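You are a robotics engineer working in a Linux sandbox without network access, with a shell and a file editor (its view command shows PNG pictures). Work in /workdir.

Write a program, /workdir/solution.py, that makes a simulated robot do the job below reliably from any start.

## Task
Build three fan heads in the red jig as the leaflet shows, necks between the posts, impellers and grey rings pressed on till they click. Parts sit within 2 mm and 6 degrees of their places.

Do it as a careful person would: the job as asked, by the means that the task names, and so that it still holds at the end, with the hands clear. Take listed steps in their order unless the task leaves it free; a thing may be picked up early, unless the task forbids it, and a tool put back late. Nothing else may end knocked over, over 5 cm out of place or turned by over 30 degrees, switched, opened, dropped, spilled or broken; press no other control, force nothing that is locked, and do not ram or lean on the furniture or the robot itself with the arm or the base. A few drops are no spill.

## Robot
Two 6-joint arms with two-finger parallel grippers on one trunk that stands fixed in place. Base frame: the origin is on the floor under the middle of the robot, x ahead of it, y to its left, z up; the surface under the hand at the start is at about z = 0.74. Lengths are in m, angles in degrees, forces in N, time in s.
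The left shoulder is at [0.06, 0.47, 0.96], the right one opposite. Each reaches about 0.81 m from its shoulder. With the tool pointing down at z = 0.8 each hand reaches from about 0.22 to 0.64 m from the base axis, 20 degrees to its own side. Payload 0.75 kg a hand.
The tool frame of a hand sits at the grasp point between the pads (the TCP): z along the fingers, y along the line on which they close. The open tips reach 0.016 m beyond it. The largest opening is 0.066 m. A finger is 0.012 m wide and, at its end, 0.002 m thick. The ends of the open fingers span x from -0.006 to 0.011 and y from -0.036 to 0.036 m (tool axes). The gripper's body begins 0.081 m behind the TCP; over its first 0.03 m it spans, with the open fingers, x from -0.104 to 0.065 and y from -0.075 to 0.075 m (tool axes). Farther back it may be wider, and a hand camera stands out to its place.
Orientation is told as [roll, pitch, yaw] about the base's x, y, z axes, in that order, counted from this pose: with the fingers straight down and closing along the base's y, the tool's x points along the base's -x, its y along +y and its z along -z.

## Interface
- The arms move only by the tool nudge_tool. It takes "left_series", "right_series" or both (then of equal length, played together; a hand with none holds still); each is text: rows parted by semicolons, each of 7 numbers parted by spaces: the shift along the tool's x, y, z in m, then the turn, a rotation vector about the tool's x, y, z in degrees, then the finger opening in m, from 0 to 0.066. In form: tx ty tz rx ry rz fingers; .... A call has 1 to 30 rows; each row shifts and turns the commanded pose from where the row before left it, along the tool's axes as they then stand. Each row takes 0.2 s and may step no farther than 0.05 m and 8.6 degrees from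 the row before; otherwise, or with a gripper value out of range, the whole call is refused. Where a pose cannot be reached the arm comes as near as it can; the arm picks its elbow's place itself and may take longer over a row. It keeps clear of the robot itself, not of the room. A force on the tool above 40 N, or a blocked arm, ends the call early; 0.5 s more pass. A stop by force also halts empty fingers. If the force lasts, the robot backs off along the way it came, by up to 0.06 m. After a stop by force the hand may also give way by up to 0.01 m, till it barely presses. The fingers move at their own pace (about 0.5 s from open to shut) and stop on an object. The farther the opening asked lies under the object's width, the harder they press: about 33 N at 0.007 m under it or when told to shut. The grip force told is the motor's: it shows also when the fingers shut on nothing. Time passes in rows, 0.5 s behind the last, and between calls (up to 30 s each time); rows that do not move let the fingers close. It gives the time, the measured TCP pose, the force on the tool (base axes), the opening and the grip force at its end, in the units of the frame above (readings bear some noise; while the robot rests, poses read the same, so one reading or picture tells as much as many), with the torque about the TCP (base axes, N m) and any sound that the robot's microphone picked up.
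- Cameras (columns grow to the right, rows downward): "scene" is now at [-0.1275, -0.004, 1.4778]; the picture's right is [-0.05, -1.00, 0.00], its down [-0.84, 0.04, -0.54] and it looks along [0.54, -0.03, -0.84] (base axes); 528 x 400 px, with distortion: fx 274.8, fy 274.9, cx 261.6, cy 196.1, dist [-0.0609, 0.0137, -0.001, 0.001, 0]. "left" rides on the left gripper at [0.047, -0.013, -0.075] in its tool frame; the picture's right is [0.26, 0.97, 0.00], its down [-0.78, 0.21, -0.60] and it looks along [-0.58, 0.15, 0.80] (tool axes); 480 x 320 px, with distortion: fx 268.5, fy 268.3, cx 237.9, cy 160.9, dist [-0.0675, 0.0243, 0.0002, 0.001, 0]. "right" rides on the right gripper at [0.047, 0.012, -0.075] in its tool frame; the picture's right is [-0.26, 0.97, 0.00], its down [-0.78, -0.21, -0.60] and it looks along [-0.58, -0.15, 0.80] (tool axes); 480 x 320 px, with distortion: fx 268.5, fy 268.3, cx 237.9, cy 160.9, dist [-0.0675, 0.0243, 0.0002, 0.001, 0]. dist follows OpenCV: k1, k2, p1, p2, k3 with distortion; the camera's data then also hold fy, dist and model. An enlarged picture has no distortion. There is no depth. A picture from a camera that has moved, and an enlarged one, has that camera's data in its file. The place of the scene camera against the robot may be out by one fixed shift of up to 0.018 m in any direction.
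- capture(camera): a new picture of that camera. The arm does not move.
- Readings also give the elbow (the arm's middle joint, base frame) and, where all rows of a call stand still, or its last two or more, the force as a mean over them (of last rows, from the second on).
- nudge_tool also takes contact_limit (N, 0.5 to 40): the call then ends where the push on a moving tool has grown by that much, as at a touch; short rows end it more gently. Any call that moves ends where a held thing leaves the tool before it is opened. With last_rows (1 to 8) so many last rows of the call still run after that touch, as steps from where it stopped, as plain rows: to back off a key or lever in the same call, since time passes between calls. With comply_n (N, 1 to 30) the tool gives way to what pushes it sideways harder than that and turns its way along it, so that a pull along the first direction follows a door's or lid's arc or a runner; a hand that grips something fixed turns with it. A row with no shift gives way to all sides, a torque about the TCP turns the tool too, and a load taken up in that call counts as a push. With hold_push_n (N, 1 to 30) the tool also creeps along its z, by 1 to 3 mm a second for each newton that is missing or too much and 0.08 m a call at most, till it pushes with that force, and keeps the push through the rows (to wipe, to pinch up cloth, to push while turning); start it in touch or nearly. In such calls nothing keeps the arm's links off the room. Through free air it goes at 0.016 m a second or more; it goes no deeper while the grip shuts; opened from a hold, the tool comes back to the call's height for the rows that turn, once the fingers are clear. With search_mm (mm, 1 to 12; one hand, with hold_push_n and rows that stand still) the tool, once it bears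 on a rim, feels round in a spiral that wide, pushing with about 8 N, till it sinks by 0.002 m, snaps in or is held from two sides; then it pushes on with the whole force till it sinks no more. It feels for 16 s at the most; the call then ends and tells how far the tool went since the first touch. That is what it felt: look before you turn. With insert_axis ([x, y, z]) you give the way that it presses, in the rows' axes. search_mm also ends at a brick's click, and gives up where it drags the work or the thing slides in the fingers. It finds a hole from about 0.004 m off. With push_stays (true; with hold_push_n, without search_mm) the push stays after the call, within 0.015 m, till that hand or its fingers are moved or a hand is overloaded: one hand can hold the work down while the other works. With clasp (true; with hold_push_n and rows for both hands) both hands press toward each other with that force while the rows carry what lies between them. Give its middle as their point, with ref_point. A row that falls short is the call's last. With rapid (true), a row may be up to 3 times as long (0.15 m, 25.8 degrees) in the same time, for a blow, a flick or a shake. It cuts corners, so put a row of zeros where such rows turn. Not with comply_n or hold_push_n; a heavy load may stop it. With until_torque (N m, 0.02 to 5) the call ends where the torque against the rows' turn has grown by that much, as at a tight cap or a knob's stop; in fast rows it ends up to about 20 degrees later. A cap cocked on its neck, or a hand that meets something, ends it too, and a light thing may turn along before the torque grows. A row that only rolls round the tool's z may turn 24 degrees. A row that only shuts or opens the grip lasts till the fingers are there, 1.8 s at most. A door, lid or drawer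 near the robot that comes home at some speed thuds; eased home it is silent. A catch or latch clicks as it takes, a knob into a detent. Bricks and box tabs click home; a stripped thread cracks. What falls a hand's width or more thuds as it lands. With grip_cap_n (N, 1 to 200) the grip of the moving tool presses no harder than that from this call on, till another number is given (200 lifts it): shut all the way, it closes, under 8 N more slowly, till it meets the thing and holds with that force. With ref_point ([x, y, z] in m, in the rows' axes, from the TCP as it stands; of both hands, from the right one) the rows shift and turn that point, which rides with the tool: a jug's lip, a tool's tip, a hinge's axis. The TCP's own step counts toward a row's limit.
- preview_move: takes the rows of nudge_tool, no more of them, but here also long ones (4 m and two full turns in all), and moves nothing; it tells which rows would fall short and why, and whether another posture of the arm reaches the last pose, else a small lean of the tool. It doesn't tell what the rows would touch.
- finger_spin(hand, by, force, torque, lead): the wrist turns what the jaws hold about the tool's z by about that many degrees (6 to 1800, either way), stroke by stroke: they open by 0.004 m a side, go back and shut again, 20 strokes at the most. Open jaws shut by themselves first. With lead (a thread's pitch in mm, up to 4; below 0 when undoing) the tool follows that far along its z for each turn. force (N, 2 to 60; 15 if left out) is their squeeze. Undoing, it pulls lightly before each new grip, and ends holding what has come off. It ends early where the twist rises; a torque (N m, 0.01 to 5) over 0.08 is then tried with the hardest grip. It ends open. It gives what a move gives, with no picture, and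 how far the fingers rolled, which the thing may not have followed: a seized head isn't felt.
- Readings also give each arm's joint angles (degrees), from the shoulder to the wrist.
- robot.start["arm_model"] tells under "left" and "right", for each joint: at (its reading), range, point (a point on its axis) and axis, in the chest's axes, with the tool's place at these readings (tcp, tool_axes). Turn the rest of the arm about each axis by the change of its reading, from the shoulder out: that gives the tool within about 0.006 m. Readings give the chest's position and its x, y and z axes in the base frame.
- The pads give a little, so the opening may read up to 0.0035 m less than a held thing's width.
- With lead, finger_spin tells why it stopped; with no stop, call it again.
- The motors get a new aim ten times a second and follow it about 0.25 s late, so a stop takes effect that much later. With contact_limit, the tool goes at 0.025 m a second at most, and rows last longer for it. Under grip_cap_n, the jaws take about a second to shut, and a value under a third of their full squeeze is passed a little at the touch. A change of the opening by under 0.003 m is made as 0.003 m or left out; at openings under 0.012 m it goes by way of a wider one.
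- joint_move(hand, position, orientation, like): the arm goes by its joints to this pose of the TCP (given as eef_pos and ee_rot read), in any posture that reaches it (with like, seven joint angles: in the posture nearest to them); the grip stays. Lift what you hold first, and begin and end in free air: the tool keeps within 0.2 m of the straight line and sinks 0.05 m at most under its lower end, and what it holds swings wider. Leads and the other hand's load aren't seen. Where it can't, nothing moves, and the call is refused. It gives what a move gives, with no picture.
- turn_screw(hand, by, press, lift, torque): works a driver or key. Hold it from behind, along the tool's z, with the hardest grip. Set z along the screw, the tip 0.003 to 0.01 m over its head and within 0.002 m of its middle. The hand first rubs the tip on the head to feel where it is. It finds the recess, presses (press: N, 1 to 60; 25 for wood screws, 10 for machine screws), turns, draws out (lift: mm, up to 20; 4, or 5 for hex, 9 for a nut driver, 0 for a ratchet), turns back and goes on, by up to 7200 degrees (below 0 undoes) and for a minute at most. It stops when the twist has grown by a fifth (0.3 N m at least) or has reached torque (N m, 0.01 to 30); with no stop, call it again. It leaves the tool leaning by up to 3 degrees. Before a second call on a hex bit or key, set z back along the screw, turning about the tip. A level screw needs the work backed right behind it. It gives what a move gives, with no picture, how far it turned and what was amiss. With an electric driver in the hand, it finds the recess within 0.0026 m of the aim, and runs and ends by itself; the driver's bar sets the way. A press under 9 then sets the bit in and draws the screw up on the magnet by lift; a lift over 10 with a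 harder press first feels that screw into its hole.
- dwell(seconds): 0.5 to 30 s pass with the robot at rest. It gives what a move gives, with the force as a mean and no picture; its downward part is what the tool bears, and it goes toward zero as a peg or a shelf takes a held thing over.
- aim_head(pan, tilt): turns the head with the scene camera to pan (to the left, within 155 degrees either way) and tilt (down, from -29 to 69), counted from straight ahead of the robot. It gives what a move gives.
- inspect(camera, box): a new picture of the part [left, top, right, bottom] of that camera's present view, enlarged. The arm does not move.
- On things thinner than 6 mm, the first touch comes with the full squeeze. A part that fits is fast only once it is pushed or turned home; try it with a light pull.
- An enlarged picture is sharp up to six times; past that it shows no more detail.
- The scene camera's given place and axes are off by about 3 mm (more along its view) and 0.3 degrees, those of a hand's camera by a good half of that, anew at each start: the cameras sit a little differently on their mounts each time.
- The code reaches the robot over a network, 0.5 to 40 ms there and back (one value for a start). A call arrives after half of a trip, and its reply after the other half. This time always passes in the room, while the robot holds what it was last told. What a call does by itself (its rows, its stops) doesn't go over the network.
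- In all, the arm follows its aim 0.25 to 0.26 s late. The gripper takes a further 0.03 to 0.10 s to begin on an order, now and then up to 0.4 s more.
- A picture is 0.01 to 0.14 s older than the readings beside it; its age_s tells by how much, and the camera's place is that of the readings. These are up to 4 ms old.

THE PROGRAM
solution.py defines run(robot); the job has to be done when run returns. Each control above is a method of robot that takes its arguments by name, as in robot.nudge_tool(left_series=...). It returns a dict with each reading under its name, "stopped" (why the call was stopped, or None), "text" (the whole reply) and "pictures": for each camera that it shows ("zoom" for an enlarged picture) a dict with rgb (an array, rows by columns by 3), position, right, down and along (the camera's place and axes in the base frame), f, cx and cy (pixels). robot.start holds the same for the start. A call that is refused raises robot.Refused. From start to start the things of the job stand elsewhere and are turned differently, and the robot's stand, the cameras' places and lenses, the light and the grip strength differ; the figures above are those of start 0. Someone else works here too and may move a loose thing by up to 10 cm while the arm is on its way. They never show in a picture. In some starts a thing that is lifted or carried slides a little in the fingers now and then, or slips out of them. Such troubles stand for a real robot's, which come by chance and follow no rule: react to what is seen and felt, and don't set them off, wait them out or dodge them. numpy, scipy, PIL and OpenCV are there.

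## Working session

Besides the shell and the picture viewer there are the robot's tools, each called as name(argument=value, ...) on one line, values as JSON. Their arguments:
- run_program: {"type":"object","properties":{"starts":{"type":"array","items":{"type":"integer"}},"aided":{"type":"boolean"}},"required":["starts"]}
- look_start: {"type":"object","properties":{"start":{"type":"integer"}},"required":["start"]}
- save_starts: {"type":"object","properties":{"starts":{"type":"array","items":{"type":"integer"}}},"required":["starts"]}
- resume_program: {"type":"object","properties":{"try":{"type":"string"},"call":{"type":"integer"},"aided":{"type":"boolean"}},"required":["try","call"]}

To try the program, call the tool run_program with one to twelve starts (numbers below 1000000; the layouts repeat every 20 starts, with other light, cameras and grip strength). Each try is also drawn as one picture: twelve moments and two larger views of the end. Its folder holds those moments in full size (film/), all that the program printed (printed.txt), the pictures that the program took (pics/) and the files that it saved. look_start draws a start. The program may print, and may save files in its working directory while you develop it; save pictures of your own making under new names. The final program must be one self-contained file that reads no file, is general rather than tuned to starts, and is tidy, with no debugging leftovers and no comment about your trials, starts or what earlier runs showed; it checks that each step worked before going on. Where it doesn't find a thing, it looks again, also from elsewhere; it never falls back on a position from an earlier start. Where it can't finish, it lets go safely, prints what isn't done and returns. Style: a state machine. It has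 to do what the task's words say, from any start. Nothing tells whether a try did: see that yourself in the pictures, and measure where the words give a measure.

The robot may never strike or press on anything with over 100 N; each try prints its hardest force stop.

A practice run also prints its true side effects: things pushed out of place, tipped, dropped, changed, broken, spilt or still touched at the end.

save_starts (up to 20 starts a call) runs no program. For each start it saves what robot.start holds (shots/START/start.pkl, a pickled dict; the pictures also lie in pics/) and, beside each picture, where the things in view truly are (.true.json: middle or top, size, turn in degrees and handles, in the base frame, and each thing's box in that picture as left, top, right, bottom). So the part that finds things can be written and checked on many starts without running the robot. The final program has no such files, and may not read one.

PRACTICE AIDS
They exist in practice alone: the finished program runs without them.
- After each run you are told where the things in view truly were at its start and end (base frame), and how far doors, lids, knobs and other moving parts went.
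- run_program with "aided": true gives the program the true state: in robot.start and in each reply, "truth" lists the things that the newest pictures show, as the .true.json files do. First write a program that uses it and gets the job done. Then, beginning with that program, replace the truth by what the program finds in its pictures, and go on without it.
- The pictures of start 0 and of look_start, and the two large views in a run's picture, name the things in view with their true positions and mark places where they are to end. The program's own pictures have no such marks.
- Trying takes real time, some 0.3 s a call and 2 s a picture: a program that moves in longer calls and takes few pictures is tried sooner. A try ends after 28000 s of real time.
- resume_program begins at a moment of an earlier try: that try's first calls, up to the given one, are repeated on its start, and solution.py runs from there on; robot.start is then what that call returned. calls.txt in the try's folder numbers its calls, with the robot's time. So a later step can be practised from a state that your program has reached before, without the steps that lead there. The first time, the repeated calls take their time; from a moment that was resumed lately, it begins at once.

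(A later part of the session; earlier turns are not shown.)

```bash
cd /workdir; ls runs | tail -5; wc -l src/*.py; cat dev/x8.py
```

```text
031_start75
031_start77
031_start78
032_start77
033_start70
  170 src/a_geometry.py
  164 src/b_shapes.py
  247 src/c_vision.py
  202 src/d_arm.py
  136 src/e_bench.py
  106 src/f_plan.py
  572 src/g_job.py
    4 src/z_run.py
 1601 total
# overturn experiment: each part is overturned once on purpose, then righted by the program
import copy
BLIND = True; SEATS_USED = [0, 1]; DONE = set(); PLAN = {}
def fakes(twin):
    T = copy.copy(twin); T.proper, T.overturned, T.seated, T.real = T, [], 70, twin
    F = copy.copy(twin.proper); F.proper, F.flip = T, twin.flip.inverse()
    return F, T
_choose = Job.choose
def _xchoose(s):
    b = s.bench; s.seats = [x for x in s.seats if x in SEATS_USED]
    p = s.part if s.part in b.parts else None
    if p is not None and hasattr(p.kind, 'real'):
        p.kind = p.kind.real; return overturned(s)
    if p is not None and hasattr(p.kind.proper, 'real'):
        s.carry = plan_carry(b, s.arms, p, 0); s.use(s.carry.arm); return s.approach
    todo = b.missing(s.seats)
    if todo and todo[0] not in DONE and (not PLAN or todo[0][0] in PLAN):
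        DONE.add(todo[0]); s.wanted = kind, seat = todo[0]
        twin = kind.overturned[(seat + FLIP) % len(kind.overturned)]
        s.part = p = min((q for q in b.parts if q.kind is kind and q.seat is None), key=lambda q: apart(q.pose.p, SEATS[seat].p))
        say('=== OVERTURN', NAME(twin))
        if twin.period == 360 and twin.keyed < 10: return lay(s, twin)
        p.kind = fakes(twin)[0]; return s.choose
    return _choose(s)
_xchoose.__name__ = 'choose'; Job.choose = _xchoose
def lay(s, twin):
    b, p = s.bench, s.part; kind = p.kind; things = b.things(p.pose.p, p, 210)
    for arm in s.arms:
        st = holds(arm, kind, p.pose, things)
        if np.isfinite(st[0]).any() and (arm.side > 0) == (p.pose.p[1] > 0): break
    c = st[0] - 3 * np.arange(len(TILTS))[:, None]
    if kind.keyed: c = c + np.where(np.abs(np.abs(HEADINGS) - 90) > 32, 0, np.inf)
    i, j = np.unravel_index(c.argmin(), c.shape)
    s.carry = carry = Carry(arm, p, p.pose, None, st, st); carry.tilt, carry.first_heading, carry.last_heading = TILTS[i], HEADINGS[j], HEADINGS[j]
    s.use(arm); state = s.approach
    while state.__name__ in ('approach', 'grasp', 'lift'): state = state()
    if not s.held: DONE.discard(s.wanted); return state
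    spot = b.free_spots(p)[0]; best = None
    for yaw in range(-180, 180, 10):
        for roll in range(0, 360, 10):
            pose = Pose(spot.p + (0, 0, kind.radius), rotation(z=yaw) @ rotation(y=90) @ rotation(z=roll)) @ Pose((0, 0, -kind.grip_height))
            tool = pose @ s.held.inverse()
            if abs(tool.R[2, 1]) > .12 or tool.R[2, 2] > -.4 or not arm.reaches(tool) or not arm.reaches(tool.raised(70)): continue
            q = arm.joints_for(tool); cost = abs(q[3]) / 60 + max(0, q[1] - 55) + RNG.random() * 1.5
            if best is None or cost < best[0]: best = cost, tool, pose, yaw
    _, tool, pose, yaw = best
    low = min((tool @ GRIPPER_CORNERS)[[0, 1, 2, 3, 5, 6, 7, 8, 9, 10, 12, 13], 2].min() - MAT - 12, (pose @ kind.outline)[:, 2].min() - MAT - 1.5)
    say('lay', TILTS[i], yaw, low)
    arm.go(arm.tool.raised(70)); arm.follow(arm.route(tool.raised(25 - min(0, low)), lambda t: max(0, 100 - t.p[2]), 24), rest=1)
    arm.steer(Pose(), tool.raised(-min(0, low) + 2), 3, 1.5)
    s.let_go(); arm.go(arm.tool.raised(60))
    p.kind = twin
    p.pose = Pose((*(pose @ (0, 0, -twin.flip.p[0]))[:2], MAT), rotation(z=yaw))
    return overturned(s)
def overturned(s):
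    b, p = s.bench, s.part; s.spent[s.wanted] = 0; b.fallen.add(p.kind.proper); NOW['state'] = 'photo'
    say('=== LIES', NAME(p.kind), p.pose.p, p.pose.yaw)
    if not BLIND:
        b.lose(p); b.last_seen[p.kind.proper] = p.pose.p + (30, 20, 60); return s.survey
    for side, d, h in ((60, 60, 125), (0, 32, 85), (120, 32, 85), (240, 32, 85), (0, 0, 60)):
        if s.look_down(p.pose.p + rotation(z=side) @ (d, 0, 0), max(h, h + p.kind.height - 30)):
            pic = s.arm.picture(); fit = _sight(s, pic, [4, 4, 1, 1, 1, 10], 0, 8, 180)
    return s.choose
_sight = Job.sight
def _xsight(s, picture, doubt, *a, **k):
    fit = _sight(s, picture, doubt, *a, **k); kind = s.part.kind
    if (hasattr(kind, 'real') or BLIND and kind.proper is not kind) and NOW['state'] != 'gauge' and fit.match < .45:
        say('    blind'); fit.pose, fit.match = s.part.pose, .6
    return fit
Job.sight = _xsight
_wtl = Bench.ways_to_lie
Bench.ways_to_lie = lambda s, kind: [kind] if BLIND else _wtl(s, kind)
import random
RNG = random.Random(1); FLIP = 0
```

```bash
cd /workdir; cat src/g_job.py
```

```text
# ---------------------------------------------------------------- the job

PATIENCE = 90  # states that one part of one head may take
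HEAD_AIMS = (0, 45), (12, 40), (-12, 52)
SEARCH_SIZES = {0: 13, 1: 49}  # places to look at, by the number of searches made in vain
FINGERTIPS = Pose(GRIP_POINT)


class Job:
    """The state machine.  Each state is a method that does one step, checks it and returns the next state."""

    def __init__(self, robot):
        self.robot, self.bench = robot, Bench(robot)
        self.arms = [Arm(robot, name) for name in ("left", "right")]
        self.seats, self.wanted = list(range(len(SEATS))), None
        self.spent, self.searches, self.lookouts = Counter(), Counter(), []
        self.arm, self.carry, self.part = self.arms[0], None, None
        self.target, self.hover = None, 0.0  # the axis that the part goes down, and the height to centre it at
        self.held, self.best_match = None, 0.0  # the part's pose in the tool, and how well it has been seen there
        self.other = None  # during a hand-over, the other hand's carry and what it holds

    def run(self):
        state = self.begin
        while state and self.spent[self.wanted] < PATIENCE + 20:
            self.spent[self.wanted] += 1
            try:
                state = self.abandon() if self.spent[self.wanted] == PATIENCE else state()
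            except (Stopped, self.robot.Refused) as reason:
                state = self.setback(f"a move was cut short: {reason}", self.recover)
        missing = [f"{kind.name} of head {seat + 1}" for kind, seat in self.bench.missing(range(len(SEATS)))]
        print("Not done: " + ", ".join(missing) if missing else "All three fan heads are built.")

    def setback(self, what, state):
        print(f"{self.wanted[0].name}, head {self.wanted[1] + 1}: {what}" if self.wanted else what)
        return state

    # -- looking

    def gripper(self):
        return gripper_shape(self.arm.width), self.arm.tool

    def surroundings(self):
        return self.bench.things(self.part.pose.p, self.part, 110) + [self.gripper()]

    def sight(self, picture, doubt, enough=0.0, radius=0.0, turn=0.0, kind=None):
        """Fits the part to a picture, round where it is thought to be."""
        part, kind, others = self.part, kind or self.part.kind, self.surroundings()
        if kind is not MOTOR:
            return fit_anyhow(picture, kind, part.pose, doubt, others, enough, radius, turn)
        pose = Fit(picture, MOTOR.shape, part.pose, doubt, others, 1.5 * radius).pose
        corners = pose @ BOSS_TOP @ grid((-15, 16), (-15, 16), 0, 30)
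        return fit_motor(enlarge(self.robot, self.arm.name, picture, corners), pose, others)

    def register(self, picture):
        """Corrects the arm's idea of its place by the jig."""
        others = [self.gripper()] + [part.thing for part in self.bench.parts if part is self.part or part.seat is not None]
        fit = Fit(picture, JIG, Pose(), [1.5, 1.5, 1.5, 0.3, 0.3, 0.3], others, radius=3)
        if fit.match > 0.6 and fit.count > 30:
            self.arm.drift = fit.pose.inverse() @ self.arm.drift
            picture.camera = self.arm.tool @ self.arm.mount

    def grips(self):
        """Whether the fingers are shut on something as wide as the part."""
        return not self.arm.empty and abs(self.arm.width + 1.6 - 2 * self.part.kind.grip_radius) < 3.5

    def watch(self, over_jig=True):
        """Measures how the part sits in the fingers and where it is; False if it is not seen there."""
        arm, part = self.arm, self.part
        picture, part.pose = arm.picture(), arm.tool @ self.held
        fit = self.sight(picture, [0.5, 0.5, 0.3, 1, 1, 2], max(0.5, 0.8 * self.best_match), 1, 15)
        if fit.match < 0.4 or not self.grips():
            return False
        part.pose, self.held = fit.pose, arm.tool.inverse() @ fit.pose
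        self.best_match = fit.match
        if over_jig:
            self.register(picture)
            part.pose = arm.tool @ self.held
        return True

    def askew(self):
        """Whether the part has slid too far in the fingers to be fitted as planned."""
        kind = self.part.kind
        planned = self.carry.last_tool.inverse() @ self.carry.goal
        shift = np.linalg.norm(self.held @ (0, 0, kind.grip_height) - GRIP_POINT)
        return shift > 5 or (planned.inverse() @ self.held).tilt > 9

    def accept(self):
        """Notes the part as done if it lies as it should in its seat, and has clicked if it is of that sort."""
        part, kind = self.part, self.part.kind
        home = SEATS[part.seat].raised(kind.seated)
        (x, y, z), turn = part.pose.p - home.p, part.pose.yaw if kind is BARREL else 0
        fits = np.hypot(x, y) < 2 and abs(z) < kind.leeway and max(part.pose.tilt, abs(turn)) < 4
        part.done = fits and (part.clicked or not kind.clicks)
        if part.done:
            part.pose = Pose(home.p + (x, y, 0), rotation(z=part.pose.yaw))
        return part.done

    # -- moving

    def use(self, arm):
        """Gives the bench to one arm.  Its command is set anew, since a stop of either arm resets both."""
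        if arm is not self.arm:
            self.park()
            self.arm = arm
            arm.jump(arm.home)
        arm.drift, arm.trim, arm.yaw_slack = Pose(), np.zeros(6), 2.0

    def travel(self, goal, **options):
        """Moves the hand over whatever is in the way: high when it is empty, low and slowly when it carries."""
        arm = self.arm
        body = gripper_skin(arm.width if self.held else 66)[::2]
        if self.held:
            body = np.vstack([body, self.held @ self.part.kind.outline])
        floor, but, stride = (4.0, self.part, 24) if self.held else (70.0, None, 43)
        arm.follow(arm.route(goal, lambda tool: self.bench.rise(tool @ body, floor, but), stride), rest=1, **options)

    def look_down(self, place, height):
        """Brings a hand's camera over a place, if one can get there."""
        views = [(arm, Pose((*place[:2], height), leaning(arm.bearing(place) + turn, tilt)))
                 for tilt in (36, 48) for turn in (20, -20, 45, -45)
                 for arm in sorted(self.arms, key=lambda arm: arm is not self.arm)]
        for arm, view in views:
            if arm.reaches(view):
                self.use(arm)
                self.travel(view, opening=66.0)
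                return True
        return False

    def park(self):
        arm = self.arm
        if np.abs(arm.joints - arm.home).max() > 5:
            self.travel(arm.tool_at(arm.home), opening=66.0)

    def bear_down(self, place, push):
        """Pushes the held part down with that many newtons, and steers it toward the place."""
        self.arm.step(self.held, place.raised((self.arm.tool @ self.held).p[2]), push=push, rest=1)

    def close_in(self, way):
        """Brings the open fingers near the part, against that direction, and measures it again."""
        kind = self.part.kind
        self.arm.go(self.carry.first_tool.raised(kind.standoff, way), opening=kind.opening, rest=1)
        fit = self.sight(self.arm.picture(), [2, 2, 1, 0.5, 0.5, 3], radius=4, turn=15)
        if fit.match > 0.4:
            self.part.pose = fit.pose
        return fit.match > 0.4

    def seize(self, way):
        """Brings the fingertips round the part and shuts them.  If they do not get it, they draw back."""
        arm, part = self.arm, self.part
        goal = (self.carry.first_tool @ FINGERTIPS).raised(-min(part.misses, 3), way)
        for height, across, along, tries in ((part.kind.standoff, 1.5, 4, 6), (1.5, 2, 2.5, 6), (0, 1.3, 0.7, 10)):
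            arm.steer(FINGERTIPS, goal.raised(height, way), across, along, tries, way)
        if np.linalg.norm(arm.error(FINGERTIPS, goal)[:3]) < 2.8 + 2 * part.misses:
            arm.drive(opening=0.0, rest=3)
            if self.grips():
                self.held, self.best_match = arm.tool.inverse() @ part.pose, 0.7
                return True
            arm.drive(opening=part.kind.opening, rest=2)
        part.misses += 1
        arm.go(arm.tool.raised(20, way), rest=1)
        return False

    def swap(self):
        """Turns to the other hand's share of a hand-over."""
        (self.carry, self.held), self.other = self.other, (self.carry, self.held)
        self.arm, self.part.kind = self.carry.arm, self.carry.kind
        if self.held:
            self.part.pose = self.arm.tool @ self.held

    def let_go(self):
        arm, part = self.arm, self.part
        part.pose, self.held = arm.tool @ self.held, None
        arm.drive(opening=part.kind.opening, rest=2)
        arm.go(arm.tool.raised(15), arm.tool.raised(35), rest=1)

    # -- states: getting ready

    def begin(self):
        """Clears the view and finds the jig."""
        for self.arm in self.arms:
            self.arm.jump(self.arm.home)
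        if not any(self.bench.find_jig(*aim) for aim in HEAD_AIMS):
            return self.setback("the jig is not to be seen", self.finish)
        return self.calibrate

    def calibrate(self):
        """Learns how each arm errs from views of the jig and of its own fingers."""
        for self.arm in self.arms:
            self.arm.base, self.arm.offsets = self.bench.base, np.zeros(6)
            learnt = self.study_jig()
            self.park()
            if not learnt:
                self.spent[None] += PATIENCE // 4
                return self.setback(f"the {self.arm.name} hand does not see the jig well", self.begin)
        return self.survey

    def study_jig(self):
        arm, sightings, mounts = self.arm, [], []
        for y, back, height, turn, tilt, opening in ((95, 40, 130, 25, 40, 66), (0, 140, 140, 45, 50, 66), (95, 0, 80, 15, 30, 45),
                                                     (48, 60, 100, 55, 38, 45), (95, 60, 110, -25, 40, 66), (48, 20, 80, -18, 30, 55)):
            above = np.array([0, y * arm.side, height])
            bearing = arm.bearing(above)
            views = (Pose(above - rotation(z=bearing)[:, 0] * distance, leaning(bearing + arm.side * turn, tilt))
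                     for distance in range(back, 300, 5))
            view = next(filter(arm.reaches, views), None)
            if view is None:
                continue
            arm.follow(arm.route(view, lambda tool: max(0, 80 - tool.p[2]), 43), opening=opening, rest=2)
            picture = arm.picture()
            if sightings:
                jig = Fit(picture, JIG, Pose(), [25, 25, 15, 4, 4, 4], [self.gripper()], 12, slack=4)
            else:
                starts = [Pose().swung(view.p, rotation(z=yaw)) for yaw in range(-15, 16, 3)]
                jig = Fit(picture, JIG, Pose(), [25, 25, 15, 6, 6, 6], [self.gripper()], 40, starts, 8)
            starts = picture.along_view(arm.tool, np.arange(-9, 9.1, 1.5))
            fingers = Fit(picture, *self.gripper(), [3, 3, 3, 0.3, 0.3, 0.3], (), 7, starts, 2.5)
            if fingers.match > 0.75:
                mounts.append(arm.mount.step_to(fingers.pose.inverse() @ picture.camera))
            if jig.match > 0.7:
                sightings.append((arm.joints, jig.pose.inverse() @ picture.camera))
                arm.calibrate(sightings)
        if len(sightings) < 3 or not mounts:
            return False
        arm.mount = arm.mount.moved(np.median(mounts, axis=0))
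        arm.calibrate(sightings)
        return True

    def survey(self):
        """Looks over the bench.  A part that turns up after the start may lie at any height, so it is only a hint."""
        bench = self.bench
        self.park()
        found = bench.survey()
        if self.wanted is None:
            bench.parts += found
        self.lookouts = [(part.kind, part.pose.p) for part in found]
        for kind in filter(bench.lacks, LEAFLET_ORDER):
            start = bench.last_seen.get(kind, np.zeros(3))
            places = start + grid((-770, 771), (-770, 771), 0, 110)
            count = SEARCH_SIZES.get(self.searches[kind], 0)
            self.lookouts += [(kind, place) for place in places[np.argsort(apart(places, start))[:count]]]
            self.searches[kind] += 1
        return self.search

    def search(self):
        """Looks down with a hand at one place after another, for the parts that are lacking."""
        bench = self.bench
        while self.lookouts:
            kind, place = self.lookouts[0]
            if bench.lacks(kind) and self.look_down(place, 125):
                picture = self.arm.picture()
                strays = [stray for way in bench.ways_to_lie(kind) for stray in bench.sight_stray(picture, way, place, self.gripper())]
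                if strays:
                    _, self.part = max(strays, key=lambda stray: stray[0])
                    bench.parts.append(self.part)
                    return self.gauge
            self.lookouts.pop(0)
        return self.choose

    def gauge(self):
        """Measures from three sides how a part lies that has strayed, or that is in doubt."""
        bench, part, views = self.bench, self.part, []
        height = max(85, part.pose.p[2] + part.kind.height + 60)
        found = dict.fromkeys(bench.ways_to_lie(part.kind) if part.seat is None else [part.kind], (part.pose, 0.0))
        for side in (0, 120, 240):
            if self.look_down(part.pose.p + rotation(z=side) @ (32, 0, 0), height):
                picture = self.arm.picture()
                self.register(picture)
                views.append((picture, self.surroundings()))
                for kind in found:
                    fit = self.sight(picture, [4, 4, 6, 3, 3, 10], 0.7, 6, 180, kind)
                    if fit.proof > found[kind][1]:
                        found[kind] = fit.pose, fit.proof
        for kind in found.keys() - {MOTOR}:
            found[kind] = triangulate(views, kind, found[kind][0])
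        part.kind, (pose, proof) = max(found.items(), key=lambda item: item[1][1])
        if part.seat is None:
            credible = pose.p[2] > MAT - 5 and bench.unexplained(part.kind, pose.p, part)
        else:
            credible = pose.p[2] > part.kind.seated - 5
        if credible and proof > 0.45:
            part.pose = pose if pose.tilt > 4 else Pose(pose.p, rotation(z=pose.yaw))
            self.searches[part.kind.proper] = 0
            if part.seat is not None:
                self.accept()
            return self.search
        if not self.lookouts:
            bench.lose(part)
            return self.setback("it is not where it should be", self.survey)
        bench.parts.remove(part)
        bench.mirages.append(part)
        return self.search

    def choose(self):
        """Picks the leaflet's next step, and a part and an arm for it."""
        bench = self.bench
        if not bench.missing(self.seats):
            return self.finish
        self.wanted = kind, seat = bench.missing(self.seats)[0]
        loose = sorted((part for part in bench.parts if part.kind.proper is kind and part.seat is None),
                       key=lambda part: (part is not self.part, apart(part.pose.p, SEATS[seat].p)))
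        parts = [bench.in_seat(seat, kind)] if bench.in_seat(seat, kind) else loose
        self.carry = next(filter(None, (plan_carry(bench, self.arms, part, seat) for part in parts)), None)
        if self.carry is None:
            return self.setback("none is found within reach", self.look_again)
        self.part = self.carry.part
        self.use(self.carry.arm)
        return self.approach

    def look_again(self):
        """Turns the head for another view of the bench."""
        self.spent[self.wanted] += 15
        if self.spent[self.wanted] >= PATIENCE:
            return self.abandon
        self.park()
        first = self.spent[self.wanted] // 16 % len(HEAD_AIMS)
        if not any(self.bench.find_jig(*aim) for aim in HEAD_AIMS[first:] + HEAD_AIMS[:first]):
            return self.setback("the jig is not to be seen", self.finish)
        return self.survey

    # -- states: fetching a part

    def approach(self):
        """Looks at the part from above."""
        part = self.part
        self.travel(self.carry.first_tool.raised(45), opening=66.0)
        picture = self.arm.picture()
        if part.seat is not None:
            self.register(picture)
        fit = self.sight(picture, [8, 8, 1, 0.5, 0.5, 10], radius=16, turn=180)
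        if fit.match < 0.4:
            self.bench.lose(part)
            return self.setback("it is not where it was", self.survey)
        turned = part.kind.keyed and abs(wrapped(fit.pose.yaw - part.pose.yaw)) > 8
        moved = apart(fit.pose.p, part.pose.p) > 7
        part.pose = fit.pose
        if part.seat is not None and self.accept():
            return self.choose
        return self.choose if moved or turned else self.grasp

    def grasp(self):
        """Brings the fingertips down round the part and shuts them."""
        across = self.carry.first_tool.R[:, 1]
        way = unit(UP - across * across[2])
        if not self.close_in(way):
            return self.approach
        self.carry.origin = self.part.pose, self.part.seat, self.carry.first_heading
        if not self.seize(way):
            return self.setback("the fingers do not get hold of it", self.gauge)
        return self.lift

    def lift(self):
        self.part.seat, self.part.misses, self.arm.trim = None, 0, np.zeros(6)
        self.arm.go(self.arm.tool.raised(25), rest=1)
        if not self.watch(over_jig=False):
            return self.lose_sight
        return self.transport

    def transport(self):
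        """Carries the part to a little above its goal."""
        arm, part, carry = self.arm, self.part, self.carry
        if self.askew() and carry.origin[1] is None:
            carry.turn_back()
        if carry.seat is None:
            self.travel(carry.last_tool.raised(14))
            return self.offer if carry.aloft else self.put_down
        below = self.bench.in_seat(carry.seat, SITS_ON.get(part.kind))
        yaw, arm.yaw_slack = (0, 0.5) if part.kind is BARREL else ((carry.last_tool @ self.held).yaw, 2.0)
        self.target = Pose((below.pose if below else carry.goal).p * (1, 1, 0), rotation(z=yaw))
        self.hover = part.kind.entry + 4
        self.travel(self.target.raised(self.hover + 14) @ self.held.inverse())
        return self.align

    def put_down(self):
        """Stands the part on the bench, to be taken up anew."""
        arm, part, carry = self.arm, self.part, self.carry
        self.watch(over_jig=False)
        taken_at = (self.held.inverse() @ GRIP_POINT)[2]
        goal = (carry.last_tool @ FINGERTIPS).raised(taken_at - part.kind.grip_height)
        arm.step(FINGERTIPS, goal.raised(3))
        arm.step(FINGERTIPS, goal, push=2.5)
        self.let_go()
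        part.pose = Pose((*part.pose.p[:2], carry.goal.p[2]), rotation(z=part.pose.yaw))
        return self.gauge if part.kind.proper in self.bench.fallen else self.choose

    # -- states: righting an overturned part

    def offer(self):
        """Holds the part out, and plans how the other hand takes it by its top and stands it on the bench."""
        giver, part = self.arm, self.part
        if not self.watch(over_jig=False):
            return self.lose_sight
        fingers = [(gripper_shape(giver.width), giver.tool @ Pose((x, 0, 1))) for x in (-7, 0, 7)]
        part.kind, part.pose = part.kind.proper, part.pose @ part.kind.flip
        carry = plan_carry(self.bench, self.arms, part, self.wanted[1], fingers)
        if carry is None or carry.arm is giver:
            part.kind = self.carry.kind
            self.carry.turn_back()
            return self.setback("the other hand cannot take it", self.transport)
        carry.origin, self.other = (carry.goal, None, carry.last_heading), (carry, None)
        self.swap()
        self.arm.jump(self.arm.home)
        self.use(self.arm)
        return self.take_over

    def take_over(self):
        """Takes hold of the part that the other hand offers."""
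        part, way = self.part, self.part.pose.R[:, 2]
        self.travel(self.carry.first_tool.raised(45, way), opening=66.0)
        fit = self.sight(self.arm.picture(), [6, 6, 4, 2, 2, 5], 0.5, 12, 26)
        part.pose = fit.pose
        if not (fit.match > 0.4 and self.arm.reaches(self.carry.first_tool) and self.close_in(way) and self.seize(way)):
            return self.setback("the other hand does not get hold of it", self.withdraw)
        self.swap()
        return self.withdraw

    def withdraw(self):
        """Ends a hand-over: this hand opens and draws back, and the other one goes on with the part."""
        arm, self.held = self.arm, None
        arm.drive(opening=66.0, rest=3)
        arm.go(arm.tool @ Pose((0, 0, -45)))
        self.park()
        self.swap()
        self.other = None
        return self.lift

    # -- states: fitting a part

    def align(self):
        """Centres the part just over what it goes into."""
        arm = self.arm
        for _ in range(2):
            if not self.watch():
                return self.lose_sight
            if self.askew() and self.carry.origin[1] is None:
                return self.setback("it has slid in the fingers", self.transport)
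            arm.steer(self.held, self.target.raised(self.hover), 0.9, 1.5)
        error = arm.error(self.held, self.target)
        if np.hypot(*error[:2]) > 1.6 or abs(error[5]) > 5 * arm.yaw_slack:
            return self.back_off("the arm does not settle")
        return self.lower

    def lower(self):
        """Lets the part down, a little at a time, till it rests on the one below."""
        arm, part, kind = self.arm, self.part, self.part.kind
        arm.clicks, push = 0, 2
        while push <= 8:
            height = (arm.tool @ self.held).p[2]
            part.seat = self.carry.seat if height < kind.mouth + 10 else None
            arm.step(self.held, self.target.raised(max(kind.seated, height - 6)), push=push, rest=1)
            if not self.watch():
                return self.lose_sight
            if part.pose.p[2] < kind.seated + kind.leeway and part.pose.tilt < 4:
                part.seat = self.carry.seat
                return self.press if kind.clicks and not part.clicked else self.settle
            if part.pose.p[2] > height - 1.5:
                push += 2 if apart(part.pose.p, self.target.p) < 1.8 else 4
        return self.back_off("it sticks")

    def back_off(self, why):
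        """Lifts the part off whatever it has met, for another try."""
        height, self.part.seat = (self.arm.tool @ self.held).p[2], None
        self.hover = np.clip(height + 5, self.part.kind.mouth + 3, self.part.kind.entry + 6)
        self.arm.go(self.arm.tool.raised(max(0, self.hover + 2 - height)), rest=1)
        self.carry.failures += 1
        if self.carry.failures < 4 or self.carry.origin[1] is not None:
            return self.setback(why, self.align)
        below = self.bench.in_seat(self.carry.seat, LEAFLET_ORDER[LEAFLET_ORDER.index(self.part.kind) - 1])
        if below:
            below.done = False
        self.carry.turn_back()
        return self.setback(f"{why}; it is put back", self.transport)

    def press(self):
        """Presses harder and harder till the click."""
        arm, part = self.arm, self.part
        for push in range(9, 34, 3):
            if arm.clicks or np.linalg.norm(arm.force) > 35:
                break
            self.bear_down(self.target, push)
            if push % 6 == 0 and not arm.clicks:
                if not (self.watch() and part.pose.tilt < 5 and apart(part.pose.p, self.target.p) < 2.5):
                    break
        self.bear_down(self.target, 1)
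        part.clicked = arm.clicks > 0
        return self.release

    def settle(self):
        """Presses the part home lightly, and nudges it to the middle of the seat."""
        middle = Pose(SEATS[self.part.seat].p, self.target.R)
        self.bear_down(self.target, 7)
        for _ in range(6):
            self.bear_down(middle, 1)
            if apart((self.arm.tool @ self.held).p, middle.p) < 0.6:
                break
        return self.release

    def release(self):
        self.let_go()
        self.arm.drive(opening=66.0, rest=2)
        return self.verify

    def verify(self):
        """Looks whether the part is home; if it is not, it will be taken up again."""
        picture = self.arm.picture()
        self.register(picture)
        fit = self.sight(picture, [1, 1, 0.5, 1, 1, 3], 0.6, 1, 15)
        if fit.match > 0.45:
            self.part.pose = fit.pose
            if self.accept():
                return self.choose
        return self.setback("it does not look home", self.gauge)

    # -- states: mishaps and the end

    def lose_sight(self):
        """The part is not seen in the fingers: it is put back if it is still felt there."""
        if self.arm.empty:
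            return self.setback("it slipped out of the fingers", self.recover)
        if self.part.seat is not None:
            return self.release
        self.carry.turn_back()
        return self.setback("it is not seen in the fingers", self.transport)

    def recover(self):
        """Lifts the hand clear after a stop, and goes on from what it then holds."""
        if self.other:
            for arm in self.arms:
                arm.jump(arm.command)
            return self.withdraw
        arm, part = self.arm, self.part
        fitting = self.held and part.seat is not None
        if fitting:
            part.clicked |= arm.clicks > 0
            if part.clicked or (arm.tool @ self.held).p[2] < part.kind.seated + part.kind.leeway:
                self.let_go()
            else:
                part.seat = None
        if not arm.in_step:
            arm.go(arm.tool.raised(np.clip(120 - arm.tool.p[2], 0, 15 if fitting else 45)))
            arm.jump(arm.command)
        if self.wanted is None:
            return self.begin
        if self.held and not arm.empty:
            return self.transport
        if self.held:
            part.pose, self.held, seat = arm.tool @ self.held, None, self.carry.seat
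            self.bench.fallen.add(part.kind.proper)
            if seat is not None and apart(part.pose.p, SEATS[seat].p) < 12:
                part.pose, part.seat = SEATS[seat].raised(part.kind.seated), seat
            else:
                self.bench.lose(part)
        self.travel(arm.tool.raised(max(0, 100 - arm.tool.p[2])))
        arm.drive(opening=66.0, rest=3)
        return self.gauge if part in self.bench.parts and not part.done else self.survey

    def abandon(self):
        """Gives up the head in hand, after putting down what the fingers hold."""
        if self.wanted is None:
            return self.finish
        self.seats = [seat for seat in self.seats if seat != self.wanted[1]]
        if self.other:
            return self.withdraw
        if not self.held:
            return self.choose
        self.carry.turn_back()
        return self.transport if self.part.seat is None and self.carry.seat is None else self.release

    def finish(self):
        self.park()
        return None
```

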